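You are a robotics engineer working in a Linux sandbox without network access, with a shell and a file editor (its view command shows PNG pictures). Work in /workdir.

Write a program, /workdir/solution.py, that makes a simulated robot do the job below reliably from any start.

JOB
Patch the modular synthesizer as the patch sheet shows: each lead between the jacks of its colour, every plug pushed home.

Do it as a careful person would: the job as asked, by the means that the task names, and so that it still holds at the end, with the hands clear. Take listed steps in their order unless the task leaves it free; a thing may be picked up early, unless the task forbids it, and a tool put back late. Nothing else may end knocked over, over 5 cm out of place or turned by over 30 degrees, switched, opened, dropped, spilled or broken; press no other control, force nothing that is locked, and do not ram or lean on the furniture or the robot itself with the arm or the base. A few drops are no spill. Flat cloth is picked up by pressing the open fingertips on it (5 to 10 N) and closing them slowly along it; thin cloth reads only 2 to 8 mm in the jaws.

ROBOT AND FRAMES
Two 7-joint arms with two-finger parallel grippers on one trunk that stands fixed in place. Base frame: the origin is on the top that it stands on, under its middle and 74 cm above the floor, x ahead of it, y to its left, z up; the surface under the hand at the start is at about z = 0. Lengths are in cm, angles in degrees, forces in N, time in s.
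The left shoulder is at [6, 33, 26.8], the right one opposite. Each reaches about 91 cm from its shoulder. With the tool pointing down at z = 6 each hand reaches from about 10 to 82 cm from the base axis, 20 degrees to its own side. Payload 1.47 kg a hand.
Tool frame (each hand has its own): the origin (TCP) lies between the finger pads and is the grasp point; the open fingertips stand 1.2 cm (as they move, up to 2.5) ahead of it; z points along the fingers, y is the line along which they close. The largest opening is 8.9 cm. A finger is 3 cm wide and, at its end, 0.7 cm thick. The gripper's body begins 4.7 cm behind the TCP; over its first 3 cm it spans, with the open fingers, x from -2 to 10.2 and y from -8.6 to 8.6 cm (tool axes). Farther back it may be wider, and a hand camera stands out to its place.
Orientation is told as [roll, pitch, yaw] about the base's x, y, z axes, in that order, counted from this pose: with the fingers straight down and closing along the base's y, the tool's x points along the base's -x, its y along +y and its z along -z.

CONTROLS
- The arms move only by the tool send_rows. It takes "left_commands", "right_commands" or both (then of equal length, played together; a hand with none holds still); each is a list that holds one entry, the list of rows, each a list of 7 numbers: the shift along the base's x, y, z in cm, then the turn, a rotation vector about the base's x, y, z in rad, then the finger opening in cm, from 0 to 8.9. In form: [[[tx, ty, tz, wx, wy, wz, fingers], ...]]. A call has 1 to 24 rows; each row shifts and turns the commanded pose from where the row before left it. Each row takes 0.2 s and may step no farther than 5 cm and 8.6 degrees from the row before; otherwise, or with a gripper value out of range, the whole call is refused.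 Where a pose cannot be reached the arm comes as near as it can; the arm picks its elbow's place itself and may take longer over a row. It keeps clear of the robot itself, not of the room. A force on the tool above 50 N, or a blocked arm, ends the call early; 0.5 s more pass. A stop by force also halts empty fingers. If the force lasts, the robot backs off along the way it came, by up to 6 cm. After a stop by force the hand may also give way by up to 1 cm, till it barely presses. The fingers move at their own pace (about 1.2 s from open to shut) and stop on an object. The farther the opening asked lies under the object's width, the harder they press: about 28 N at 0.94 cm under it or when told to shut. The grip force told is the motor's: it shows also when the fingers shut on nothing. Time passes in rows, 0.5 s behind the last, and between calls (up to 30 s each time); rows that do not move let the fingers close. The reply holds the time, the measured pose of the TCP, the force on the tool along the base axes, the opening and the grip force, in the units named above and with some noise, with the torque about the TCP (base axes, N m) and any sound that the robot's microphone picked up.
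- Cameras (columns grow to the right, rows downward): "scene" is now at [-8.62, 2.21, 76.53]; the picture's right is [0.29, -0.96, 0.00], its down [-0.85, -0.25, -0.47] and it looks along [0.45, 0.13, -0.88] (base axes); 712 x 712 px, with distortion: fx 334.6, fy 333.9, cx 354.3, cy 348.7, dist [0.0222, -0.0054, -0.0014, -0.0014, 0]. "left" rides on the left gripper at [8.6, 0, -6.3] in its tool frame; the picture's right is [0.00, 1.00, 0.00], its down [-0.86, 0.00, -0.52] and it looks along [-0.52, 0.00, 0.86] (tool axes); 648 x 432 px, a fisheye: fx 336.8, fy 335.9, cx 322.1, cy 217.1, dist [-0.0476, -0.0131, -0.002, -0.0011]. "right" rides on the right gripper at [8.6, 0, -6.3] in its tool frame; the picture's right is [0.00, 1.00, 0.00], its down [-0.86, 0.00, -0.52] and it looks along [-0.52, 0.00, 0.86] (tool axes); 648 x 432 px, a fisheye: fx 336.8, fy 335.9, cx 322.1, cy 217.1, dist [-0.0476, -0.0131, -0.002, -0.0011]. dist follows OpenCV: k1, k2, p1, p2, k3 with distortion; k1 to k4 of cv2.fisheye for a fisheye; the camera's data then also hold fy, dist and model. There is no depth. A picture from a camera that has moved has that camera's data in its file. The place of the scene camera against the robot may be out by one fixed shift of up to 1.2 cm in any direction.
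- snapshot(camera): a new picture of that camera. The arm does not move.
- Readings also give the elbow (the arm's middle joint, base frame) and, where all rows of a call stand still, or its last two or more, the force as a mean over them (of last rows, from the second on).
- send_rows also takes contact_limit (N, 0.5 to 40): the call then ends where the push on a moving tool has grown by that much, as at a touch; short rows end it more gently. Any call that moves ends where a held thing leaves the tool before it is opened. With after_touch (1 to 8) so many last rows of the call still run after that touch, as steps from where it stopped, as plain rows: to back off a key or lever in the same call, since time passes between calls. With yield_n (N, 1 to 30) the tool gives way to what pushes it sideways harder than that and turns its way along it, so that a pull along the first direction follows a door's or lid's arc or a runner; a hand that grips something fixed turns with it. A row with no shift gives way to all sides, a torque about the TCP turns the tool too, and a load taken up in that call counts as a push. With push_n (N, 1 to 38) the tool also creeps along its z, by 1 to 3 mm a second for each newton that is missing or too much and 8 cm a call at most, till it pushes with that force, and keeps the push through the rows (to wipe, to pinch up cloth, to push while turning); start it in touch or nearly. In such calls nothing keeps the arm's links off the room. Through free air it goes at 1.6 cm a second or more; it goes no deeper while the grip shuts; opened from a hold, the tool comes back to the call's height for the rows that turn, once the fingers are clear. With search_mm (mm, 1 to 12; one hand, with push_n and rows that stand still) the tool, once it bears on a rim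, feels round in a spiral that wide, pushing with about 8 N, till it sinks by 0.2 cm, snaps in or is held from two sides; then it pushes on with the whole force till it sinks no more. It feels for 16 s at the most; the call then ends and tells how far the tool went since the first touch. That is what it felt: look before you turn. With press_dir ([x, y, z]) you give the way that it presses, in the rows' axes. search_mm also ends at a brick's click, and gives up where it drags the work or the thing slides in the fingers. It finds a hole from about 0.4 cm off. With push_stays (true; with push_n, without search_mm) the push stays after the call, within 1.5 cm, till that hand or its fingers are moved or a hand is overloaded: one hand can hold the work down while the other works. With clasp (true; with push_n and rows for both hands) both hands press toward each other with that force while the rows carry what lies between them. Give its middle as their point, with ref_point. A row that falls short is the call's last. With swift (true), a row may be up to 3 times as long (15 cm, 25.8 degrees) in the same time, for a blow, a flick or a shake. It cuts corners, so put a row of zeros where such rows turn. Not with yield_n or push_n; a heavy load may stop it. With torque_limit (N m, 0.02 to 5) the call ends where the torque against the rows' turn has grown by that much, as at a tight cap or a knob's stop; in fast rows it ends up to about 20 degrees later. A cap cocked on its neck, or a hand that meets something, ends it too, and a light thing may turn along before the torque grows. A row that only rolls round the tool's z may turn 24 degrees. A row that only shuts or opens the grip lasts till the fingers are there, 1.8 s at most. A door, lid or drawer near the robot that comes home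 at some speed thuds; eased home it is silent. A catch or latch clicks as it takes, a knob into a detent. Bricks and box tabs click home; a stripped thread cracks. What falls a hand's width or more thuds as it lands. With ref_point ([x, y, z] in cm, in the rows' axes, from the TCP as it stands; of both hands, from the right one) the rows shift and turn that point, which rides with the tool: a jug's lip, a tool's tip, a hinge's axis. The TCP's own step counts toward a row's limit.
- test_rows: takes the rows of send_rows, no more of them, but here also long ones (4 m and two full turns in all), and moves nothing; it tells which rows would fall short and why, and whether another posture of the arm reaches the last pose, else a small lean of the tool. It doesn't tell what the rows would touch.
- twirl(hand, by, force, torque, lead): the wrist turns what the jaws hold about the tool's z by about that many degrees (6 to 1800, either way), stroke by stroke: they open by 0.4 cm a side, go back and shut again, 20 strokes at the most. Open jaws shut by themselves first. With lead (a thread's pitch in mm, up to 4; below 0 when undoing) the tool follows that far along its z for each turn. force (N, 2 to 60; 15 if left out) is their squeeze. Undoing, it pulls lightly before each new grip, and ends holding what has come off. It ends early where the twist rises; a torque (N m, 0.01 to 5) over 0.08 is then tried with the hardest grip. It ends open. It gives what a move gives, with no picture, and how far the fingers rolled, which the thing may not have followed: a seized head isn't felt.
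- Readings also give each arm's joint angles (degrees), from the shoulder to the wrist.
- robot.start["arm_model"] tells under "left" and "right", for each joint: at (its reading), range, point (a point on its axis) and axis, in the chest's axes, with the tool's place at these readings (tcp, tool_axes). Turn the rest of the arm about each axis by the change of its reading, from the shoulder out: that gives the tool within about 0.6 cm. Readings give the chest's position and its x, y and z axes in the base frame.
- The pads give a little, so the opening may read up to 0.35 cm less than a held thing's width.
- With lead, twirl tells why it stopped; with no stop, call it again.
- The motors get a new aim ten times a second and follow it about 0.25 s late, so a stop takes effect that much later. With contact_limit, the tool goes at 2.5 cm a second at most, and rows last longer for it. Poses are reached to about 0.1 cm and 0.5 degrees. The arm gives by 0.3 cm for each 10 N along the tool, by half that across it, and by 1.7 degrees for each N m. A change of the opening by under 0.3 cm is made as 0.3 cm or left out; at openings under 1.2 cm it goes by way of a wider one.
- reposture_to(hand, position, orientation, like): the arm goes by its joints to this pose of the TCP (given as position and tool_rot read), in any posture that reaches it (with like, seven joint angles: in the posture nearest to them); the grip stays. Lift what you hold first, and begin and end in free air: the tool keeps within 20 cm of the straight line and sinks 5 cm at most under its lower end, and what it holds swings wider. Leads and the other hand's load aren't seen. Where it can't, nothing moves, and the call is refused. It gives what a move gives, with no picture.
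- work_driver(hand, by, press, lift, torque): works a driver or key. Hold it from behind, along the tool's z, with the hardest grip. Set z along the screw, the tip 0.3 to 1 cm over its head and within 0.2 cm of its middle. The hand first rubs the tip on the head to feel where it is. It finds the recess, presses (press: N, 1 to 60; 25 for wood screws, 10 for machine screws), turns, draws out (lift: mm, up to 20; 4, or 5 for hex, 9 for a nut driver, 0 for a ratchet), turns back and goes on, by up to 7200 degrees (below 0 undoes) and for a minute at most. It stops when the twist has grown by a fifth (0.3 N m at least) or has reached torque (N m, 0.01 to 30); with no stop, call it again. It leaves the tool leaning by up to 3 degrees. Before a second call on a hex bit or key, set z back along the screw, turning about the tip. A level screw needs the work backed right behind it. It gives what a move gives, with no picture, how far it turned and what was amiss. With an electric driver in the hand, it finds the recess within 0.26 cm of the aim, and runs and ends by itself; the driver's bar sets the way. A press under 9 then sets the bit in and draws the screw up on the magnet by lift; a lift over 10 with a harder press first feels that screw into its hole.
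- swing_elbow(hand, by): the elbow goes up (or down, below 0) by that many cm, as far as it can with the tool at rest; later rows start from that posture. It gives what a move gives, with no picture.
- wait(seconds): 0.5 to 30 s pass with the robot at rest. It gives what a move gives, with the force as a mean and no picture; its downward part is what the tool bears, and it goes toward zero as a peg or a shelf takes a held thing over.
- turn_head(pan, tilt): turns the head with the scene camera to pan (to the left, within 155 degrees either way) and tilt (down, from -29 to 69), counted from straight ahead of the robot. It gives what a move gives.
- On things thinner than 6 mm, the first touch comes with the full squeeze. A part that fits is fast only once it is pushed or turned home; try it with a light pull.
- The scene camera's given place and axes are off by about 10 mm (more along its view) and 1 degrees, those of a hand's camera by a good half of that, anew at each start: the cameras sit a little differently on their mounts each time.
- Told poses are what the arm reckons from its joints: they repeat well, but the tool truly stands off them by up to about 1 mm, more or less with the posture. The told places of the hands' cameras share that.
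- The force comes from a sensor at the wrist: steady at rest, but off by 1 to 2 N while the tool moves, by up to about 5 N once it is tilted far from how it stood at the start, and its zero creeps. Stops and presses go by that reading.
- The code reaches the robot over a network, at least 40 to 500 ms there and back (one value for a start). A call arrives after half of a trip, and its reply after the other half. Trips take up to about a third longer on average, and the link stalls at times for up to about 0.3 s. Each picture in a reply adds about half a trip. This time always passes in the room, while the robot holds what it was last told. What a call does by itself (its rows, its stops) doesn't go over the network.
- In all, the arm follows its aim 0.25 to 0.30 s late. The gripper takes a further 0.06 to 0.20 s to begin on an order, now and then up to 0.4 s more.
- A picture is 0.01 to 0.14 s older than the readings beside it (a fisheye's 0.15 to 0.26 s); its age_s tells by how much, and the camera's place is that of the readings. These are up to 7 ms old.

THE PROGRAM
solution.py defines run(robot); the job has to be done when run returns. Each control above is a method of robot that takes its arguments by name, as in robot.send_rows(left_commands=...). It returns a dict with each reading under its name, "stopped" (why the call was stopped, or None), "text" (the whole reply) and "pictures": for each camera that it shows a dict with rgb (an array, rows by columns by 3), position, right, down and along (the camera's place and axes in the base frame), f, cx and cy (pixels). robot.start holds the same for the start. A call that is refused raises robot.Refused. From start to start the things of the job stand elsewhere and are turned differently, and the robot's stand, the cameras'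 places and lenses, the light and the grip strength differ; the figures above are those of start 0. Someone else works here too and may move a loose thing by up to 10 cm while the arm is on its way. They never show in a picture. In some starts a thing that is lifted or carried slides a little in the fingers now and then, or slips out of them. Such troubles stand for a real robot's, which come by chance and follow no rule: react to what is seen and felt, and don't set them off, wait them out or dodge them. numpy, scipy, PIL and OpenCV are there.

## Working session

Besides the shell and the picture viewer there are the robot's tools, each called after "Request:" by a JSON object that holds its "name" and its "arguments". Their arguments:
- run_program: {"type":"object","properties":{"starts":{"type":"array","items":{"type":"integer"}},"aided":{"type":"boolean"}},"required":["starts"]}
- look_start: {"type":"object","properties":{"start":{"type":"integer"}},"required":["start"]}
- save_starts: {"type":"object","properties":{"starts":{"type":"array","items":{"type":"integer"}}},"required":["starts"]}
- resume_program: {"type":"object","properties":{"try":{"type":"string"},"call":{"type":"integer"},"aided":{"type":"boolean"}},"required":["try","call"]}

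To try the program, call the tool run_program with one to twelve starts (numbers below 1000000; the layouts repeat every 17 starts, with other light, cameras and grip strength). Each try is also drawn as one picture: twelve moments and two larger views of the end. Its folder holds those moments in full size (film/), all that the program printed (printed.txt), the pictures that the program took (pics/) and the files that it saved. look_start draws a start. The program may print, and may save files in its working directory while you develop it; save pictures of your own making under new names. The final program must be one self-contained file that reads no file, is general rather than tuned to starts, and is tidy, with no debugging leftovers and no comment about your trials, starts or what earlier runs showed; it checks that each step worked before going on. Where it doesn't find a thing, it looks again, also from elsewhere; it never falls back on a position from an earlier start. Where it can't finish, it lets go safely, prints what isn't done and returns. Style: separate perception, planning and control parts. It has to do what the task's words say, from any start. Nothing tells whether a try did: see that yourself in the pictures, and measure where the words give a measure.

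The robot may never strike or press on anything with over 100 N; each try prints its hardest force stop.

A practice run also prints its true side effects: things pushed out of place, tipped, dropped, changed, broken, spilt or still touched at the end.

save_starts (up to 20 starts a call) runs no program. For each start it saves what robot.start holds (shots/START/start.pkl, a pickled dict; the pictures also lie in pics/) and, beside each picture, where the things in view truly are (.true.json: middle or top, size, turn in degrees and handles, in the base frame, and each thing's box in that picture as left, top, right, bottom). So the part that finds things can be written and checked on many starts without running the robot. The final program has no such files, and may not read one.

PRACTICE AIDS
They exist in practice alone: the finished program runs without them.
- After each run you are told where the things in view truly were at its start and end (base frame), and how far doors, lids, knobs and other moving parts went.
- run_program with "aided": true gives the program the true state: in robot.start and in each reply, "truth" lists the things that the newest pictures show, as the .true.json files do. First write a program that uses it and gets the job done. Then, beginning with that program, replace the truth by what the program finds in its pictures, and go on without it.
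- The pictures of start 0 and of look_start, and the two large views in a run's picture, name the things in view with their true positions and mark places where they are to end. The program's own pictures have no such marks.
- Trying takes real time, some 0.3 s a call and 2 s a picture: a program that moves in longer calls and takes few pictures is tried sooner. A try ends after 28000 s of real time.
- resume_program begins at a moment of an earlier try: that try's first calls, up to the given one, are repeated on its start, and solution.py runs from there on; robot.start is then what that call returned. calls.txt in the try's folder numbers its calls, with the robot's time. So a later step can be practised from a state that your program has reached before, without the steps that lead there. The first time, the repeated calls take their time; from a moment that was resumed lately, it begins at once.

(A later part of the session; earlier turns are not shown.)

```bash
cd /workdir; cat src/d_ctrl.py
```

```text
# =============================================================================
# Control
# =============================================================================

class Arms:
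    """Moves the two arms, keeps their readings and takes pictures."""

    def __init__(self, robot, planner):
        self.robot, self.planner = robot, planner
        self.readings = robot.start
        self.opening = {hand: min(8.9, robot.start[hand + "_gripper_width"]) for hand in HANDS}
        self.held = {hand: None for hand in HANDS}
        self.yaw = {hand: 0.0 for hand in HANDS}
        self.mounts = {hand: Mount.told(robot.start["pictures"][hand], *self.frame(hand)) for hand in HANDS}
        self.gains = {camera: np.ones(3) for camera in (*HANDS, "scene")}
        self.sounds = []

    def reading(self, hand, name):
        return np.array(self.readings[f"{hand}_{name}"], float)

    def frame(self, hand):
        angles = Rotation.from_euler("xyz", self.reading(hand, "tool_rot"), degrees=True)
        return self.reading(hand, "position"), angles.as_matrix() * [-1.0, 1.0, -1.0]

    def pose(self, hand):
        _, pitch, yaw = self.reading(hand, "tool_rot")
        return np.r_[self.reading(hand, "position"), self.yaw[hand] + wrapped(yaw - self.yaw[hand]), pitch]

    def state(self):
        return {hand: HandState(self.pose(hand), self.reading(hand, "joint angles"), self.opening[hand], self.held[hand])
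                for hand in HANDS}

    def plug(self, hand):
        """The held plug in the base frame."""
        return self.held[hand].in_base(*self.frame(hand))

    def heard(self, sound, since):
        return any(sound in line for line in self.sounds[since:])

    def note(self, reply):
        """Keeps a call's readings and tells why it was stopped, if it was."""
        self.readings = reply
        self.sounds += [line for line in reply["text"].splitlines() if line.startswith("heard")]
        for hand in HANDS:
            if self.held[hand] and self.reading(hand, "gripper_width") < 0.2:
                self.held[hand] = None
                raise Mishap(f"the plug slipped out of the {hand} hand")
        return reply["stopped"]

    def wait(self, seconds):
        self.note(self.robot.wait(seconds=seconds))

    def row(self, hand, shift=(0.0, 0.0, 0.0), spin=(0.0, 0.0, 0.0)):
        return [*shift, *spin, self.opening[hand]]

    def send(self, rows, **options):
        commands = {hand + "_commands": [np.asarray(some, float).tolist()] for hand, some in rows.items()}
        try:
            return self.note(self.robot.send_rows(**commands, **options))
        except self.robot.Refused as refusal:
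            raise Mishap(f"a move was refused: {refusal}") from None

    def nudge(self, hand, shift):
        rows = int(np.linalg.norm(shift) / 1.5) + 1
        stopped = self.send({hand: [self.row(hand, shift / rows)] * rows + [self.row(hand)]})
        if stopped:
            raise Mishap(stopped)

    def touch(self, hand, shift, step, force):
        """Moves slowly till the hand meets something; tells if it did."""
        rows = int(np.ceil(np.linalg.norm(shift) / step))
        return self.send({hand: [self.row(hand, shift / rows)] * rows}, contact_limit=force) is not None

    def rock(self, hand, pivot):
        """Pitches the hand to and fro about a point."""
        step = np.radians(ROCK / 2) * self.frame(hand)[1][:, 1]
        rows = [self.row(hand, spin=share * step) for share in (1, 1, -1, -1, -1, -1, 1, 1, 0)]
        stopped = self.send({hand: rows}, ref_point=(pivot - self.reading(hand, "position")).tolist())
        if stopped:
            raise Mishap(stopped)

    def fingers(self, hand, opening):
        self.opening[hand], self.held[hand] = opening, None
        self.send({hand: [self.row(hand)]})
        return self.reading(hand, "gripper_width")

    def follow(self, ways, speed=4.0, still=1, calm=False, **options):
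        """Leads the hands through waypoints and lets them come to rest."""
        starts = {hand: self.pose(hand) for hand in ways}
        poses = {hand: calmed(some) if calm else some for hand, some in sampled(starts, ways, speed).items()}
        rows = {}
        for hand, some in poses.items():
            axes = [self.frame(hand)[1]] + [tool_axes(pose) for pose in some[1:]]
            spins = [Rotation.from_matrix(b @ a.T).as_rotvec() for a, b in zip(axes, axes[1:])]
            spins[0] *= min(1.0, 0.149 / (np.linalg.norm(spins[0]) + 1e-9))
            rows[hand] = [self.row(hand, (b - a)[:3], spin) for a, b, spin in zip(some, some[1:], spins)]
            rows[hand] += [self.row(hand)] * still
        for first in range(0, len(next(iter(rows.values()))), 24):
            stopped = self.send({hand: some[first:first + 24] for hand, some in rows.items()}, **options)
            self.yaw.update({hand: some[:first + 25][-1][3] for hand, some in poses.items()})
            if stopped:
                raise Mishap(stopped)
        for hand, some in poses.items():
            off = self.pose(hand) - some[-1]
            if np.linalg.norm(off[:3]) > 1.5 or np.abs(off[3:]).max() > 5.0:
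                raise Mishap(f"the {hand} hand did not get where it should")

    def lead(self, hand, poses, speed=4.0, still=1, **options):
        """Leads one hand through poses that are known to be free and near in yaw."""
        yaw = self.pose(hand)[3]
        poses = [np.r_[pose[:3], yaw + wrapped(pose[3] - yaw), pose[4]] for pose in poses]
        self.follow({hand: poses}, speed, still, **options)

    def go(self, **goals):
        """Takes the hands to poses by a free way; tells if there was one."""
        found = self.planner.route(self.state(), goals)
        if found:
            self.follow(found[0])
        return found is not None

    def swing(self, hand, pose):
        """Takes an empty hand to a pose by its joints, so that the arm ends upright; tells if it could."""
        after = self.planner.swing(self.state(), hand, pose)
        if after is None:
            return False
        try:
            stopped = self.note(self.robot.reposture_to(
                hand=hand, position=pose[:3].tolist(), orientation=[0.0, float(pose[4]), float(wrapped(pose[3]))],
                like=after[hand].joints.tolist()))
        except self.robot.Refused:
            return False
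        self.yaw[hand] = pose[3]
        if stopped:
            raise Mishap(stopped)
        return True

    def raise_elbows(self, hands):
        for hand in hands:
            rise = self.planner.elbow_rise(self.state(), hand)
            if rise > 2.0:
                try:
                    self.note(self.robot.swing_elbow(hand=hand, by=float(rise)))
                except self.robot.Refused:
                    pass

    def bring(self, hand, pose):
        """Takes an empty hand to a pose in free air, upright if it can; tells if it got there."""
        return self.swing(hand, pose) or self.go(**{hand: pose})

    def approach(self, hand, opening, plan):
        high, ways = plan
        if high is not None and not self.swing(hand, high):
            raise Mishap(f"the {hand} arm could not change its posture")
        self.opening[hand] = opening
        self.follow(ways)

    def look(self, camera):
        picture = self.robot.snapshot(camera=camera)["pictures"][camera]
        if camera == "scene":
            return View(picture, self.gains[camera])
        return View(picture, self.gains[camera], self.mounts[camera], self.frame(camera))
```

```bash
cd /workdir; sed -n 1,260p src/e_job.py
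```

```text
class Scout:
    """Takes the cameras to where the things show, and keeps what is known of them."""

    REST = {"left": (22.0, 72.0, 40.0, -45.0, 0.0), "right": (30.0, -28.0, 40.0, -90.0, 0.0)}
    OVERVIEWS = [("right", (30.0, -2.0, 38.0, 0.0, 15.0)), ("right", (32.0, 14.0, 40.0, 0.0, 15.0)),
                 ("left", (32.0, 40.0, 40.0, -90.0, 0.0)), ("right", (34.0, 5.0, 42.0, -90.0, 0.0))]
    # Yaw, pitch and distance of the views of the jacks that a camera is calibrated by.
    CALIBRATION = {"right": [(0.0, 28.0, 23.0), (-90.0, 5.0, 20.0), (-180.0, -28.0, 19.0), (-215.0, 0.0, 20.0)],
                   "left": [(-40.0, 30.0, 23.0), (-100.0, -15.0, 20.0), (-180.0, -28.0, 19.0), (-150.0, -5.0, 22.0)]}
    # Where to look for a lead: the hand, the place behind and left of the panel's middle, and the yaw.
    SEARCHES = [("right", -1.0, -30.0, 0.0), ("left", -1.0, 30.0, 0.0), ("right", 2.0, -8.0, 0.0),
                ("left", 2.0, 10.0, -60.0), ("right", 12.0, -28.0, 0.0), ("right", -8.0, -14.0, -160.0),
                ("right", 3.0, -50.0, -60.0), ("left", 12.0, 25.0, -40.0), ("right", 15.0, -5.0, -90.0)]

    # Where to look at the patched panel from: the place left of its middle, the yaw and the pitch.
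    INSPECTIONS = [(6.0, -95.0, -15.0), (3.0, -150.0, 0.0), (6.0, -150.0, -32.0), (0.0, -205.0, -25.0)]

    def __init__(self, arms):
        self.arms, self.room = arms, arms.planner.room
        self.panel, self.seated = None, {}
        self.last_seen, self.searched = {}, []

    def rest(self, hand):
        pose = np.array(self.REST[hand])
        if self.arms.held[hand] is None and np.linalg.norm(self.arms.pose(hand)[:3] - pose[:3]) > 3.0:
            self.arms.bring(hand, pose)

    def view_from(self, hand, pose):
        """What an empty hand's camera shows from a pose, or None if it cannot get there."""
        if self.arms.held[hand]:
            return None
        if not self.arms.bring(hand, np.array(pose)):
            self.rest(OTHER[hand])
            if not self.arms.bring(hand, np.array(pose)):
                return None
        self.arms.wait(0.5)
        return self.arms.look(hand)

    def place_synth(self, panel):
        self.panel = panel
        self.room.put_synth(panel, self.seated)

    def fitted_to(self, views, panel, mount=None, least=3):
        fitted = fit_panel(views, panel, mount, [jack for jack in JACKS if jack not in self.seated], least)
        return fitted if fitted and modules_agree(views[0], fitted[0]) else None

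    def find_synth(self):
        for hand, pose in self.OVERVIEWS:
            self.rest(OTHER[hand])
            view = self.view_from(hand, pose)
            rough = view and find_panel(view)
            if rough:
                return self.place_synth(rough)
        raise Mishap("the synthesizer was not found")

    def confirm_panel(self, view):
        """Corrects the panel's pose from a close view; tells if it still stands about where it stood."""
        fitted = self.fitted_to([view], self.panel) or self.fitted_to([view], self.panel, least=1)
        if fitted:
            self.place_synth(fitted[0])
            return True
        found = find_panel(view, 0.35)
        if found is None or np.linalg.norm(found.middle - self.panel.middle) < 1.0:
            return modules_agree(view, self.panel)
        self.place_synth((self.fitted_to([view], found) or [found])[0])
        return False

    def sheet_views(self):
        for left, yaw in ((-14.0, 0.0), (-24.0, 10.0), (-6.0, -15.0)):
            yield self.view_from("right", np.r_[28.0, self.panel.middle[1] + left, 36.0, yaw, -30.0])
        self.rest("right")
        yield self.arms.look("scene")

    def read_sheet(self):
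        for view in filter(None, self.sheet_views()):
            sheet = find_sheet(view, self.panel)
            patch = sheet and read_patch(view, sheet)
            if patch:
                self.room.put_sheet(sheet)
                return patch
        raise Mishap("the patch sheet could not be read")

    def calibration_views(self, hand):
        arms, views = self.arms, []
        targets = [self.panel.point(back, aside * SIDE[hand]) for back, aside in ((0.5, 8.0), (2.0, 12.0), (4.0, 15.0))]
        for angles in self.CALIBRATION[hand]:
            with contextlib.suppress(Mishap):
                if any(arms.go(**{hand: viewing(arms.mounts[hand], target, *angles)}) for target in targets):
                    views.append(arms.look(hand))
        return views

    def calibrate(self, hand):
        """Learns the place and the colour cast of a hand's camera from the jacks, seen from several sides."""
        arms = self.arms
        views = self.calibration_views(hand)
        first = self.fitted_to(views[:1], self.panel) if views else None
        rough = Panel(np.r_[first[0].middle[:2], PANEL_HEIGHT], first[0].yaw) if first else self.panel
        fitted = len(views) >= 3 and self.fitted_to(views, rough, arms.mounts[hand])
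        if not fitted or abs(fitted[0].middle[2] - PANEL_HEIGHT) > 0.35:
            raise Mishap(f"the {hand} camera could not be calibrated")
        self.place_synth(fitted[0])
        arms.mounts[hand], arms.gains[hand] = fitted[1], arms.gains[hand] * neutral_gain(views, fitted[0])

    def survey(self):
        """Finds the synthesizer, gets the cameras ready and gives the patch that the sheet shows."""
        self.room.put("near", [45.0, 20.0, 0.0], np.eye(3), [27.0, 90.0, 14.0])
        self.room.put("far", [75.0, 20.0, 0.0], np.eye(3), [32.0, 90.0, 28.0])
        self.find_synth()
        patch = self.read_sheet()
        del self.room.boxes["near"], self.room.boxes["far"]
        self.calibrate("right")
        self.arms.bring("right", self.search_pose(self.SEARCHES[0]))
        self.calibrate("left")
        return patch

    def search_pose(self, search):
        hand, back, left, yaw = search
        return viewing(self.arms.mounts[hand], self.panel.point(back, left, -4.0), yaw, 35.0, 29.0)

    def find_lead(self, colour):
        """The lying plugs of a lead from a fresh look, the one farther from the edge of its group first."""
        def distance(search):
            if colour not in self.last_seen:
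                return self.searched.count(search)
            return np.linalg.norm((self.panel.point(*search[1:3]) - self.last_seen[colour]) * [0.3, 1.0, 0.0])

        for search in sorted(self.SEARCHES, key=distance):
            view = self.view_from(search[0], self.search_pose(search))
            if view is None:
                continue
            self.searched.append(search)
            seen = {each: find_lying(view, each, self.panel.point(*search[1:3]), 22.0, self.panel)
                    for each in COLOURS if each not in self.seated.values()}
            self.last_seen.update({each: plugs[0].front for each, plugs in seen.items() if plugs})
            if seen[colour]:
                middle = self.panel.point(0.0, 31.0 * np.sign(self.last_seen[colour][1] - self.panel.middle[1]))
                return sorted(seen[colour], key=lambda plug: abs(plug.front[1] - middle[1]))
        raise Mishap(f"the {colour} lead was not found")

    def above_cables(self):
        return self.room.having("cables", self.panel.middle, turn(self.panel.yaw), [11.0, 18.0, 12.0])

    def inspect(self):
        """Views of the patched panel from several sides. Jacks in which no plug shows count as empty again."""
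        self.rest("right")
        with self.above_cables():
            views = [self.view_from("left", viewing(self.arms.mounts["left"], self.panel.point(-1.0, left, 3.0), *angles, 30.0))
                     for left, *angles in self.INSPECTIONS]
        views = list(filter(None, views))
        if len(views) < 3:
            raise Mishap("the panel could not be looked over")
        self.seated = {jack: colour for jack, colour in self.seated.items()
                       if max(stands_in(view, colour, self.panel.jack(jack)) for view in views) > 0.5}
        return views


class Skills:
    """The steps of patching a lead. Each checks its outcome and raises Mishap if that is not as it should be."""

    def __init__(self, arms, scout):
        self.arms, self.scout, self.planner = arms, scout, arms.planner
        self.tries = dict.fromkeys(HANDS, 0)  # how often each hand has gone to a jack with the grip that it has

    def has_good_grip(self, hand):
        return is_usable(self.arms.held[hand]) and self.tries[hand] < 3

    def check_grip(self, hand, colour, view):
        """Corrects the grip by how the plug shows between the fingers; tells if it shows."""
        grip = self.arms.held[hand]
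        ends = barrel_ends(view, colour, grip.in_base(*view.tool_frame))
        if ends is not None:
            self.arms.held[hand] = Plug(grip.behind(ends[0]), grip.way)
        return ends is not None

    def close_on(self, hand, colour, plug):
        width = self.arms.fingers(hand, 0.0)
        if not 0.25 < width < 1.6:
            self.arms.fingers(hand, TAKE_OPENING)
            raise Mishap(f"the {hand} hand missed the {colour} plug")
        self.arms.held[hand] = plug.in_tool(*self.arms.frame(hand)) if width > 0.9 else lying_grip(90.0)
        self.tries[hand] = 0

    # ---- Picking a lead up

    def pick(self, colour, failures):
        arms, panel = self.arms, self.scout.panel
        plugs = self.scout.find_lead(colour)
        plan = chosen(pick_plans(self.planner, arms.state(), plugs, panel), failures // 2)
        if plan is None:
            raise Mishap(f"the {colour} lead lies out of reach")
        hand, aimed, grip, approach = plan
        arms.approach(hand, PICK_OPENING, approach)
        seen = find_lying(arms.look(hand), colour, aimed.front, 6.0, panel)
        plug = min(seen, key=lambda other: np.linalg.norm(other.front - aimed.front), default=None)
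        if plug is None or np.linalg.norm(plug.front - aimed.front) > 1.8 or plug.way @ aimed.way < 0.96:
            raise Mishap(f"the {colour} plug is not where it was")
        arms.lead(hand, [shifted(pick_pose(plug, grip), 1.0 * UP)], 1.5, 0)
        if not arms.touch(hand, -2.2 * UP, 0.2, 3.0):
            raise Mishap(f"nothing was felt under the {colour} plug")
        place, axes = arms.frame(hand)
        ground = min((place + axes @ corner)[2] for corner in (HEEL, TOE))
        arms.nudge(hand, 0.12 * UP)
        self.close_on(hand, colour, Plug(np.r_[plug.front[:2], min(ground + BARREL_R, plug.front[2] + 0.1)], plug.way))
        if not self.check_grip(hand, colour, arms.look(hand)):
            arms.fingers(hand, PICK_OPENING)
            raise Mishap(f"the {colour} plug does not show between the fingers")
        arms.lead(hand, [shifted(arms.pose(hand), 6.0 * UP)], 2.0, 0)

    def unplug(self, hand, colour, jack):
        arms, scout = self.arms, self.scout
        plan = unplug_plan(self.planner, arms.state(), hand, jack, scout.panel.jack(jack))
        if plan is None:
            raise Mishap(f"the {hand} hand cannot get at the {colour} plug")
        arms.approach(hand, RELEASE_OPENING, plan[1])
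        if not scout.confirm_panel(arms.look(hand)):
            raise Mishap("the jacks do not show where they were")
        plug = Plug(scout.panel.jack(jack), -UP)
        arms.lead(hand, [grasp_pose(plug, upright_grip(), plan[0][3])], 1.5)
        del scout.seated[jack]
        scout.place_synth(scout.panel)
        self.close_on(hand, colour, plug)
        arms.lead(hand, [shifted(arms.pose(hand), 6.0 * UP)], 0.6)

    # ---- Taking its other end

    def hang(self, holder, failures):
        """Holds the lead up so that the other hand can get at its free plug."""
        arms, taker, panel = self.arms, OTHER[holder], self.scout.panel
        arms.raise_elbows([taker])
        for make_room in (lambda: None, lambda: arms.bring(taker, waiting(taker, panel)), lambda: self.scout.rest(taker)):
            make_room()
            ways = chosen((ways for ways, after in hang_plans(self.planner, arms.state(), holder, panel) if
                           sighting_plan(self.planner, after, taker, free_plug(after[holder].pose, arms.held[holder]))),
                          failures)
            for pose in ways[holder] if ways else ():
                arms.follow({holder: [pose]}, still=0, calm=True)
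            if ways:
                return
        raise Mishap("no place was found to hold the lead up")

    def sight(self, taker, colour, plug, yaw):
        """The hanging plug, seen from two sides by turns till it shows at the same place twice."""
        arms, sightings, last = self.arms, [], None
        for count in range(7):
            if count and not arms.go(**{taker: viewpoints(plug, yaw)[count % 2]}):
                break
            view = arms.look(taker)
            seen = find_hanging(view, colour, plug.behind(BARREL / 2), 10.0)
            if seen is None and not sightings:
                if count:
                    break
                continue
            sightings = sightings[-1:] + [(view, seen)] if seen else []
            now = len(sightings) == 2 and triangulate(sightings, colour)
            if now and last and np.linalg.norm(now.front - last.front) < 0.15:
                return now
            plug, last = now or last or seen or plug, now
        raise Mishap(f"the free {colour} plug does not show hanging still")

    def take_other_end(self, holder, colour, failures):
```

```bash
cd /workdir; sed -n 260,500p src/e_job.py; cat tmp/t.py tmp/x.py; cat dev/hook.py dev/resume.py
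```

```text
    def take_other_end(self, holder, colour, failures):
        arms, taker = self.arms, OTHER[holder]
        self.hang(holder, failures)
        plug = free_plug(arms.pose(holder), arms.held[holder])
        plan = sighting_plan(self.planner, arms.state(), taker, plug)
        if plan:
            arms.approach(taker, TAKE_OPENING, plan[1])
            plug = self.sight(taker, colour, plug, plan[0])
            plan = take_plan(self.planner, arms.state(), taker, plug, plan[0])
        if plan is None:
            raise Mishap(f"the {taker} hand cannot get at the free {colour} plug")
        arms.opening[taker], poses = plan
        arms.follow({taker: poses}, 2.0)
        self.close_on(taker, colour, plug)

    def let_go(self, hand):
        """Lets one of a lead's two held plugs go, so that it hangs from the other hand."""
        arms, keeper = self.arms, OTHER[hand]
        spot = np.array([34.0, self.scout.panel.middle[1] - 33.0, 0.0])
        for height, drop in ((36.0, 0.0), (40.0, 14.0)):
            arms.go(**{keeper: np.r_[spot + height * UP, 180.0 + 20.0 * SIDE[keeper], 0.0],
                       hand: np.r_[spot + [0.0, 16.0 * SIDE[hand], height - drop], 180.0 + 40.0 * SIDE[hand], -20.0]})
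        arms.fingers(hand, 4.5)
        arms.go(**{hand: shifted(arms.pose(hand), [0.0, 10.0 * SIDE[hand], 6.0])})

    def lay_down(self, hand):
        """Lowers a held lead onto the table beside the synthesizer, or as far as it can, and lets it go."""
        arms = self.arms
        pose = np.r_[self.scout.panel.point(2.0, -30.0)[:2], 36.0, 180.0 + 20.0 * SIDE[hand], 0.0]
        if arms.go(**{hand: pose}):
            arms.go(**{hand: shifted(pose, [4.0, -6.0, -29.0])})
        arms.touch(hand, -4.5 * UP, 0.4, 3.0)
        arms.fingers(hand, 4.5)
        arms.go(**{hand: shifted(arms.pose(hand), 15.0 * UP)})

    # ---- Plugging in

    def peck(self, hand, place):
        """Sets the pin down at a place, and gives the height at which it meets something."""
        arms = self.arms
        arms.nudge(hand, place + 0.45 * UP - arms.plug(hand).tip)
        if not arms.touch(hand, -1.5 * UP, 0.16, 6.0):
            raise Mishap("the pin met nothing at the panel")
        return arms.plug(hand).tip[2]

    def feel_grip(self, hand, place):
        """Touches the flat panel with the pin, and gives the height at which that reads.

        A plug that is off along the camera's line of sight looks the same, but touches sooner or later."""
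        arms = self.arms
        arms.nudge(hand, place + 1.0 * UP - arms.plug(hand).tip)
        early, grip = self.peck(hand, place) - place[2], arms.held[hand]
        if abs(early) > 0.1:
            sight = unit(grip.front - arms.mounts[hand].place)
            arms.held[hand] = Plug(grip.front + np.clip(early / (sight @ grip.way), -1.5, 1.5) * sight, grip.way)
        return arms.plug(hand).tip[2]

    def press(self, hand, forces):
        """Presses the plug down with these forces in turn, or till it snaps in.

        The hand gives way to the side, and rocks the plug if that wedges."""
        arms, force, since = self.arms, np.zeros(3), len(self.arms.sounds)
        zero = arms.reading(hand, "ft_force")
        for wanted in forces:
            arms.nudge(hand, np.r_[0.02 * force[:2], -np.clip(0.04 * (wanted - force[2]), 0.0, 0.45)])
            if (arms.reading(hand, "ft_force") - zero)[2] > 15.5 and not arms.heard("snap", since):
                arms.rock(hand, arms.plug(hand).behind(-0.9))
            force = arms.reading(hand, "ft_force") - zero
            if arms.heard("snap", since):
                break
        arms.nudge(hand, 0.025 * force[2] * UP)

    def enter(self, hand, place):
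        """Tries the pin at the jack and round it till it sinks in."""
        arms, yaw = self.arms, self.arms.pose(hand)[3]
        level = self.feel_grip(hand, place + 0.7 * heading(yaw + 90.0))
        for offset in search_offsets(yaw):
            arms.nudge(hand, 0.5 * UP)
            if 0.06 < level - self.peck(hand, place + offset) < 0.3:
                self.press(hand, (7.0, 8.0, 8.0))
            if level - arms.plug(hand).tip[2] > 0.3:
                return
        raise Mishap("the pin did not find its jack")

    def push_home(self, hand, colour, place, since):
        """Pushes the plug till it is heard to snap in, with a new grip if it does not."""
        arms = self.arms
        for attempt in range(3):
            if attempt:
                arms.fingers(hand, RELEASE_OPENING)
                plug = Plug(place + 0.5 * UP, -UP)
                pose = grasp_pose(plug, upright_grip(), arms.pose(hand)[3])
                for height in (0.5, 0.0):
                    arms.lead(hand, [shifted(pose, height * UP)], 1.0)
                self.close_on(hand, colour, plug)
            if not arms.heard("snap", since):
                self.press(hand, (13.0, 14.0, 17.0, 18.0, 19.0, 20.0, 22.0, 23.0, 24.0, 25.0))
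            if arms.heard("snap", since):
                return
        raise Mishap(f"the {colour} plug did not snap in")

    def withdraw(self, hand, jack):
        arms = self.arms
        arms.fingers(hand, RELEASE_OPENING)
        pose = backed(arms.pose(hand), 5.0)
        poses = [pose, shifted(pose, [2.0, 5.0 * SIDE[hand], 14.0])]
        if arms.held[OTHER[hand]]:
            poses.append(self.planner.wound(arms.state(), hand, waiting(hand, self.scout.panel)))
        while len(poses) > 1 and not self.planner.trial(arms.state(), {hand: poses}, without=[jack]):
            poses.pop()
        arms.follow({hand: poses}, still=0)

    def insert(self, hand, colour, jack):
        arms, scout, since = self.arms, self.scout, len(self.arms.sounds)
        arms.raise_elbows(each for each in HANDS if arms.held[each])
        ways = chosen(insertion_plans(self.planner, arms.state(), hand, scout.panel.jack(jack)), self.tries[hand])
        self.tries[hand] += 1
        if ways is None:
            raise Mishap(f"the {hand} hand cannot get the {colour} plug to its jack")
        arms.follow(ways)
        view = arms.look(hand)
        if not (self.check_grip(hand, colour, view) and is_usable(arms.held[hand])):
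            raise Mishap(f"the {colour} plug does not sit well in the {hand} hand")
        if not scout.confirm_panel(view):
            raise Mishap("the jacks do not show where they were")
        self.enter(hand, scout.panel.jack(jack))
        self.push_home(hand, colour, scout.panel.jack(jack), since)
        scout.seated[jack] = colour
        scout.place_synth(scout.panel)
        self.withdraw(hand, jack)

    # ---- Keeping the cables off the robot

    def draw_back(self, colour, cables, tries):
        """Takes a cable that leans toward an arm's stand and lays it back over the panel."""
        arms, panel = self.arms, self.scout.panel
        others = np.vstack([np.zeros((0, 3))] + [cable.points for each, cable in cables.items() if each != colour])
        plan = chosen(drawing_plans(self.planner, arms.state(), cables[colour], others, panel), tries)
        if plan is None:
            raise Mishap(f"the {colour} cable cannot be got at")
        hand, approach, pose, pull = plan
        arms.approach(hand, CABLE_OPENING, approach)
        arms.lead(hand, [pose], 2.0, 0)
        try:
            if arms.fingers(hand, 0.0) < 0.15:
                raise Mishap(f"the {hand} hand missed the {colour} cable")
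            arms.lead(hand, pull, 0.8, 0, contact_limit=5.0)
        finally:
            arms.fingers(hand, CABLE_OPENING)
            arms.lead(hand, [backed(arms.pose(hand), 6.0), shifted(backed(arms.pose(hand), 6.0), 8.0 * UP)], 2.5, 0)


class Job:
    """Patches lead after lead, choosing each next step by what the hands hold and what is home."""

    STEPS, ROUNDS = 12, 1

    def __init__(self, robot):
        self.planner = Planner(robot.start)
        self.arms = Arms(robot, self.planner)
        self.scout = Scout(self.arms)
        self.skills = Skills(self.arms, self.scout)
        self.patch = {}

    def succeeds(self, step, *arguments):
        """Does a step; if that fails, tells why and lifts the hands clear of the work."""
        try:
            step(*arguments)
            return True
        except Mishap as mishap:
            print(f"Mishap: {mishap}")
        for hand in HANDS:
            with contextlib.suppress(Mishap):
                if self.arms.pose(hand)[2] < 14.0:
                    self.arms.lead(hand, [shifted(self.arms.pose(hand), 7.0 * UP)], 1.5)
        return False

    def survey(self):
        self.patch = self.scout.survey()

    def holding(self):
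        return [hand for hand in HANDS if self.arms.held[hand]]

    def empty_jacks(self, colour):
        """From the right to the left, the nearer row first."""
        return sorted((jack for jack in self.patch[colour] if jack not in self.scout.seated), reverse=True)

    def unpatched(self):
        return [colour for colour in lead_order(self.patch) if self.empty_jacks(colour)]

    def step(self, colour, failures):
        holding, empty = self.holding(), self.empty_jacks(colour)
        good = [hand for hand in holding if self.skills.has_good_grip(hand)]
        home = [jack for jack in self.patch[colour] if jack not in empty]
        self.planner.anchor = self.scout.panel.tail(home[0]) if home else None
        if len(good) == len(empty):
            self.skills.insert(good[-1], colour, empty[0])
        elif len(holding) == 2:
            self.skills.let_go(next(hand for hand in holding if hand not in good))
        elif home:
            self.skills.unplug(OTHER[holding[0]] if holding else HANDS[1 - failures % 2], colour, home[0])
        elif holding:
            self.scout.last_seen[colour] = self.arms.pose(holding[0])[:3]
            self.skills.take_other_end(holding[0], colour, failures)
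        else:
            self.skills.pick(colour, failures)

    def empty_hands(self):
        if len(self.holding()) == 2:
            self.succeeds(self.skills.let_go, "left")
        for hand in self.holding():
            if not self.succeeds(self.skills.lay_down, hand):
                self.succeeds(self.arms.fingers, hand, 4.5)

    def patch_lead(self, colour):
        failures = 0
        for _ in range(self.STEPS):
            if self.empty_jacks(colour):
                failures = 0 if self.succeeds(self.step, colour, failures) else failures + 1
        self.empty_hands()
        self.planner.anchor = None

    def do(self):
        if any(self.succeeds(self.survey) for _ in range(3)):
            for _ in range(self.ROUNDS):
                for colour in self.unpatched():
                    self.patch_lead(colour)
                self.succeeds(self.scout.check_plugs)
                if not self.unpatched():
                    break
        for hand in HANDS:
            self.succeeds(self.scout.rest, hand)
        if not self.patch:
            print("Not done: no lead is patched.")
        for colour in self.unpatched():
            print(f"Not done: the {colour} lead is not patched.")


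def run(robot):
    Job(robot).do()
import sys,time; sys.path.insert(0,'dev'); from data import *
np.set_printoptions(precision=1,suppress=True,linewidth=200)
M=build(); V,panel=resumed_views(M,sys.argv[1],sys.argv[2]); V=[V[int(i)] for i in sys.argv[3:]] or V[-4:]; C={}
for c,j in PATCH.items():
    t=time.time(); K=M.find_cable(V,c,np.array([panel.tail(x) for x in j])); P=K.points
    C[c]=P; d=np.linalg.norm(P[:,:2]-[6,33],axis=1); print(c,len(P),'near %.1f'%np.percentile(d,1),P[d.argmin()],'mean',P.mean(0),'top %.1f'%P[:,2].max(),'%.1fs'%(time.time()-t),[round(max(M.stands_in(v,c,panel.jack(x)) for v in V),2) for x in j])
print([(t['name'],t['centre']) for t in V[-1].truth or [] if 'lead' in t['name']])
draw_cables(M,V,panel,C,'tmp/m.png')
def cables_now(job):
    sc=job.scout; views=sc.inspect(); C={c:find_cable(views,c,np.array([sc.panel.tail(j) for j in job.patch[c]])) for c in job.patch}
    print(_R.t,len(sc.seated),{c:(len(k.points),round(stand_gap(job.planner,k),1)) for c,k in C.items()}); return C
def run(robot):
    job=restore(robot); a=job.arms; sc=job.scout
    C=cables_now(job)
    for c in ('green','red'):
        others=np.vstack([k.points for e,k in C.items() if e!=c])
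        for p in itertools.islice(drawing_plans(job.planner,a.state(),C[c],others,sc.panel),3): print(c,p[0],p[1][0],p[2],p[3])
        job.succeeds(job.skills.draw_back,c,C,0)
        C=cables_now(job)
    sc.rest('left')


# ---- development only: log every call and the program's own estimates
import pickle as _pk, time as _tm, traceback as _tb, functools as _ft
np.set_printoptions(precision=2, suppress=True, linewidth=200)
class _Logged:
    def __init__(s, robot):
        s._r = robot; s.Refused = robot.Refused; s.start = robot.start; s.log = []; s.truth = robot.start.get('truth')
        s._add('start', {}, robot.start); s.t = robot.start.get('t', 0); s.n = 0; s.notes = []
    def _add(s, name, kw, rep):
        d = dict(rep)
        if 'pictures' in d: d['pictures'] = {c: {k: v for k, v in p.items() if k != 'rgb'} for c, p in d['pictures'].items()}
        s.log.append((name, kw, d))
    def __getattr__(s, name):
        f = getattr(s._r, name)
        def call(**kw):
            s.n += 1
            try: rep = f(**kw)
            except s.Refused as e:
                s.log.append((name, kw, {'refused': str(e)})); raise
            s._add(name, kw, rep); s.t = rep.get('t', s.t)
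            if rep.get('truth') is not None: s.truth = rep['truth']
            return rep
        return call
def _plain(x):
    if isinstance(x, Plug): return ('Plug', x.front, x.way)
    if isinstance(x, Panel): return ('Panel', x.middle, x.yaw)
    if isinstance(x, Sheet): return ('Sheet', x.foot, x.yaw)
    if isinstance(x, Mount): return ('Mount', x.place, x.axes)
    if isinstance(x, (list, tuple)): return type(x)(_plain(y) for y in x)
    if isinstance(x, dict): return {k: _plain(v) for k, v in x.items()}
    if x is None or isinstance(x, (str, int, float, np.ndarray, np.generic)): return x
    return type(x).__name__
_A = []
def _traced(name, f):
    @_ft.wraps(f)
    def g(*a, **k):
        if a and isinstance(a[0], (Scout, Skills)) and not _A: _A.append(a[0].arms)
        note = dict(name=name, args=_plain(a), n0=_R.n, t0=_R.t); _R.notes.append(note)
        try: out = f(*a, **k); note['out'] = _plain(out); return out
        except Exception as e: note['error'] = repr(e); raise
        finally:
            note.update(n1=_R.n, t1=_R.t)
            if _A: note.update(held=_plain(_A[0].held), mounts=_plain(_A[0].mounts), gains=dict(_A[0].gains))
    return g
for _c in (Scout, Skills):
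    for _n, _f in list(vars(_c).items()):
        if callable(_f) and not _n.startswith('_') and not isinstance(_f, staticmethod): setattr(_c, _n, _traced(_n, _f))
for _n in ('find_lying', 'find_hanging', 'triangulate', 'barrel_ends', 'modules_agree', 'stands_in', 'fit_panel', 'find_sheet', 'find_panel'):
    if _n in globals(): globals()[_n] = _traced(_n, globals()[_n])
_run = run
def run(robot):
    global _R
    _R = _Logged(robot)
    try: _run(_R)
    finally:
        _pk.dump(_R.log, open('log.pkl', 'wb')); _pk.dump(_R.notes, open('notes.pkl', 'wb')); print('cpu', round(_tm.process_time(), 1), 't', _R.t)
"""resume.py RUN CALL experiment.py: builds solution.py = src + restore(robot) + experiment + hook."""
import sys,pickle,base64,numpy as np
run,call,exp=sys.argv[1],int(sys.argv[2]),sys.argv[3]
log=pickle.load(open(run+'/log.pkl','rb')); notes=pickle.load(open(run+'/notes.pkl','rb'))
def pl(x):
    if isinstance(x,np.ndarray): return x.tolist()
    if isinstance(x,np.generic): return x.item()
    if isinstance(x,(list,tuple)): return type(x)(pl(y) for y in x)
    if isinstance(x,dict): return {k:pl(v) for k,v in x.items()}
    return x
st={k:v for k,v in log[0][2].items() if k not in('truth','text')}
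done=[n for n in notes if n.get('n1',1e9)<=call]; last=max([n for n in done if 'held' in n],key=lambda n:(n['n1'],-n['n0']))
panel=[n for n in done if n['name']=='place_synth'][-1]['args'][1]; sheet=[n for n in done if n['name']=='find_sheet' and n.get('out')][-1]['out']
patch=[n for n in done if n['name']=='read_sheet'][-1]['out']; seated={}
for n in notes:
    if n['name']=='insert' and 'error' not in n and n['n1']-2<=call: seated[n['args'][3]]=n['args'][2]
    if n['name']=='unplug' and n['n1']<=call: seated.pop(n['args'][3],None)
opening={}
for nm,kw,d in log[:call+1]:
    for h in('left','right'):
        if h+'_commands' in kw: opening[h]=kw[h+'_commands'][0][-1][6]
data=pl(dict(start=st,held=last['held'],mounts=last['mounts'],gains=last['gains'],panel=panel,sheet=sheet,patch=patch,seated=seated,opening=opening))
src=''.join(open(f'/workdir/src/{p}.py').read() for p in('a_head','b_see','c_plan','d_ctrl','e_job'))
src+='\n\nimport pickle,base64\n_DATA=pickle.loads(base64.b64decode(%r))\n'%base64.b64encode(pickle.dumps(data))
src+='''
def restore(robot):
    robot.start=_DATA['start']; job=Job(robot); a=job.arms; a.readings=robot.wait(seconds=0.5); A=np.array
    a.opening.update(_DATA['opening'])
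    for h in HANDS:
        a.mounts[h]=Mount(*map(A,_DATA['mounts'][h][1:])); a.gains[h]=A(_DATA['gains'][h]); g=_DATA['held'][h]; a.held[h]=g and Plug(*g[1:]); a.yaw[h]=a.reading(h,'tool_rot')[2]
    job.scout.seated.update(_DATA['seated']); job.scout.place_synth(Panel(*_DATA['panel'][1:])); job.planner.room.put_sheet(Sheet(*_DATA['sheet'][1:])); job.patch=_DATA['patch']
    return job
def show(a,h,tag=''):
    r=a.readings; print(tag,r['t'],r[h+'_position'],r[h+'_tool_rot'],'F',r[h+'_ft_force'],'M',r[h+'_moment'],r[h+'_gripper_width'],(r['stopped'] or '')[:60],[l for l in r['text'].splitlines() if l.startswith('heard')] or '')
def plugs(robot,a,h,c):
    a.look(h); print([(t['centre'],t['tilt']) for t in robot.truth if t['name']==c+' plug'])
'''
open('/workdir/solution.py','w').write(src+open(exp).read()+open('/workdir/dev/hook.py').read())
```

```bash
cd /workdir; cat dev/data.py dev/ed.py dev/allplans.sh; wc -l dev/*; ls runs; python tmp/t.py runs/021_start40 runs/016_start40
```

```text
import pickle, glob, cv2, numpy as np, importlib.util, sys, os
from scipy.spatial.transform import Rotation
def build(parts=('a_head','b_see','c_plan','d_ctrl','e_job')):
    src=''.join(open(f'/workdir/src/{p}.py').read() for p in parts if os.path.exists(f'/workdir/src/{p}.py'))
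    open('/workdir/tmp/built.py','w').write(src)
    spec=importlib.util.spec_from_file_location('built','/workdir/tmp/built.py'); M=importlib.util.module_from_spec(spec); sys.modules['built']=M; spec.loader.exec_module(M); return M
def load_log(run):
    log=pickle.load(open(run+'/log.pkl','rb')); files=sorted(glob.glob(run+'/pics/*.png'),key=lambda f:int(f.split('/')[-1].split('_')[0]))
    q={c:[f for f in files if f.endswith(c+'.png')] for c in('left','right','scene')}
    for n,kw,d in log:
        for c,p in d.get('pictures',{}).items():
            p['file']=q[c].pop(0); p['rgb']=cv2.imread(p['file'])[...,::-1].copy()
    return log
def frame(r,h): return np.array(r[h+'_position'],float),Rotation.from_euler('xyz',r[h+'_tool_rot'],degrees=True).as_matrix()*[-1,1,-1]
def views(M,run):
    log=load_log(run); st=log[0][2]; now=st; out=[]
    mounts={h:M.Mount.told(st['pictures'][h],*frame(st,h)) for h in M.HANDS}
    for n,kw,d in log[1:]:
        if 'left_position' in d: now=d
        if n=='snapshot':
            c=kw['camera']; p=d['pictures'][c]
            v=M.View(p,np.ones(3)) if c=='scene' else M.View(p,np.ones(3),mounts[c],frame(now,c))
            v.cam=c; v.file=p['file']; v.truth=d.get('truth'); v.now=now; v.pic=p; out.append(v)
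    return out,mounts,log
def save(name,im): cv2.imwrite(name,np.clip(im,0,255).astype(np.uint8)[...,::-1] if im.ndim==3 else np.clip(im,0,255).astype(np.uint8))
def cal_views(M,run):
    """Views with the program's own calibration applied; .n is the call's number."""
    V,mounts,log=views(M,run); notes=pickle.load(open(run+'/notes.pkl','rb'))
    last=[n for n in notes if 'mounts' in n]; last=max(last,key=lambda n:n['n1'])
    idx=[i for i,(n,kw,d) in enumerate(log) if n=='snapshot']
    for v,i in zip(V,idx):
        v.n=i
        if v.cam!='scene': v.remount(M.Mount(*last['mounts'][v.cam][1:])); v.rgb*=np.float32(last['gains'][v.cam])
    return {v.n:v for v in V},notes,log
def resumed_views(M,run,base):
    """Views of a resumed experiment, with the base run's calibration."""
    log=pickle.load(open(run+'/log.pkl','rb')); notes=pickle.load(open(base+'/notes.pkl','rb'))
    last=max([n for n in notes if 'mounts' in n],key=lambda n:n['n1']); files=sorted(glob.glob(run+'/pics/*.png'),key=lambda f:int(f.split('/')[-1].split('_')[0]))
    out=[]; now=None
    for n,kw,d in log[1:]:
        if 'left_position' in d: now=d
        if n=='snapshot': out.append((kw['camera'],d,now))
    V=[]
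    for (c,d,now),f in zip(out,files[-len(out):]):
        p=d['pictures'][c]; p['rgb']=cv2.imread(f)[...,::-1].copy()
        v=M.View(p,np.ones(3)) if c=='scene' else M.View(p,last['gains'][c],M.Mount(*last['mounts'][c][1:]),frame(now,c)); v.file=f; v.truth=d.get('truth'); V.append(v)
    panel=M.Panel(*[n for n in notes if n['name']=='place_synth'][-1]['args'][1][1:])
    return V,panel
PATCH={'red':[(0,0),(2,1)],'yellow':[(0,1),(3,0)],'green':[(2,0),(4,0)],'blue':[(3,1),(5,0)],'purple':[(4,1),(5,1)]}
def draw_cables(M,V,panel,cables,name):
    col={'red':(255,0,0),'yellow':(200,170,0),'green':(0,160,0),'blue':(0,0,255),'purple':(170,0,200)}
    ims=[]
    for v in V:
        im=np.clip(v.rgb,0,255).astype(np.uint8).copy()
        for c,P in cables.items():
            for p in v.project(P[::max(1,len(P)//40)]): cv2.circle(im,(int(round(p[0])),int(round(p[1]))),1,(255,255,255),-1)
        ims.append(im)
    im=np.full((432,648,3),255,np.uint8); s=10
    top=lambda p:(int(210-(p[1]-panel.middle[1])*s),int(150-(p[0]-panel.middle[0])*s)); side=lambda p:(int(550+(p[0]-panel.middle[0])*s),int(420-p[2]*s))
    cv2.circle(im,top([6,33]),46,(0,0,0),1); cv2.rectangle(im,side([1.4,0,0]),side([10.6,0,26]),(0,0,0),1)
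    for j in M.JACKS: cv2.circle(im,top(panel.jack(j)),4,(0,0,0),1); cv2.circle(im,side(panel.jack(j)),4,(0,0,0),1)
    for c,P in cables.items():
        for f in(top,side):
            for p in P: cv2.circle(im,f(p),1,col[c],-1)
    ims.append(im)
    ims=[cv2.resize(i,None,fx=.75,fy=.75,interpolation=cv2.INTER_AREA) for i in ims]
    while len(ims)%3: ims.append(0*ims[0])
    save(name,np.vstack([np.hstack(ims[i:i+3]) for i in range(0,len(ims),3)]))
def sub(path, old, new):
    s=open(path).read(); assert s.count(old)==1,(path,old[:70],s.count(old)); open(path,'w').write(s.replace(old,new))
def between(path, start, end, new):
    s=open(path).read(); assert s.count(start)==1,(path,start,s.count(start)); i=s.index(start); j=s.index(end,i+1) if end else len(s); open(path,'w').write(s[:i]+new+s[j:])
A,B,C,D,E_='/workdir/src/a_head.py','/workdir/src/b_see.py','/workdir/src/c_plan.py','/workdir/src/d_ctrl.py','/workdir/src/e_job.py'
cd /workdir; timeout 550 python dev/plansim.py 0 1 2 3 4 5 6 7 8 > tmp/p1.txt 2>&1 & sleep 3; timeout 550 python dev/plansim.py 9 10 11 12 13 14 15 16 > tmp/p2.txt 2>&1; wait; cat tmp/p1.txt tmp/p2.txt
    1 dev/allplans.sh
   13 dev/calls.py
   33 dev/cam.py
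   68 dev/data.py
   27 dev/e1.py
   19 dev/e2.py
   21 dev/e3.py
   14 dev/e4.py
   17 dev/e5.py
   11 dev/e6.py
   23 dev/e7.py
   25 dev/e8.py
    5 dev/ed.py
   38 dev/fake.py
   20 dev/grips.py
   18 dev/hangs.py
   57 dev/hook.py
   24 dev/kin.py
   15 dev/mont.py
   15 dev/notes.py
   53 dev/plansim.py
   18 dev/presses.py
   38 dev/resume.py
   30 dev/x1.py
   74 dev/xlib.py
  677 total
002_start1
003_start3
004_start14
005_start3
006_start3
007_start3
009_start3
010_start3
011_start3
012_start3
013_start0
013_start1
013_start14
013_start2
013_start4
013_start5
014_start3
014_start5
015_start2
015_start4
015_start7
015_start9
016_start18
016_start2
016_start27
016_start30
016_start40
016_start50
017_start27
018_start27
019_start27
020_start40
021_start40
red 1726 near 5.8 [ 8.3 38.   3.2] mean [14.7 40.   8.1] top 13.1 1.3s [np.float64(1.0), np.float64(1.0)]
yellow 1346 near 7.0 [11.6 34.   0.8] mean [16.9 34.9  6.9] top 12.8 1.0s [np.float64(1.0), np.float64(1.0)]
green 1229 near 7.0 [12.7 32.9 14.3] mean [18.4 28.4 10.2] top 16.4 0.9s [np.float64(1.0), np.float64(1.0)]
blue 1408 near 10.2 [12.9 25.8  6.8] mean [15.9 22.2  6.7] top 13.7 0.9s [np.float64(1.0), np.float64(1.0)]
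purple 1006 near 13.7 [13.7 22.4  7.1] mean [15.2 18.9  6.1] top 13.1 0.4s [np.float64(0.97), np.float64(0.72)]
[('red patch lead', [14.3, 40.3, 9.4]), ('yellow patch lead', [16.9, 36.1, 8.1]), ('green patch lead', [16.9, 29.4, 12.1]), ('blue patch lead', [15.6, 22.5, 8.9]), ('purple patch lead', [13.8, 19.2, 6.4])]
```

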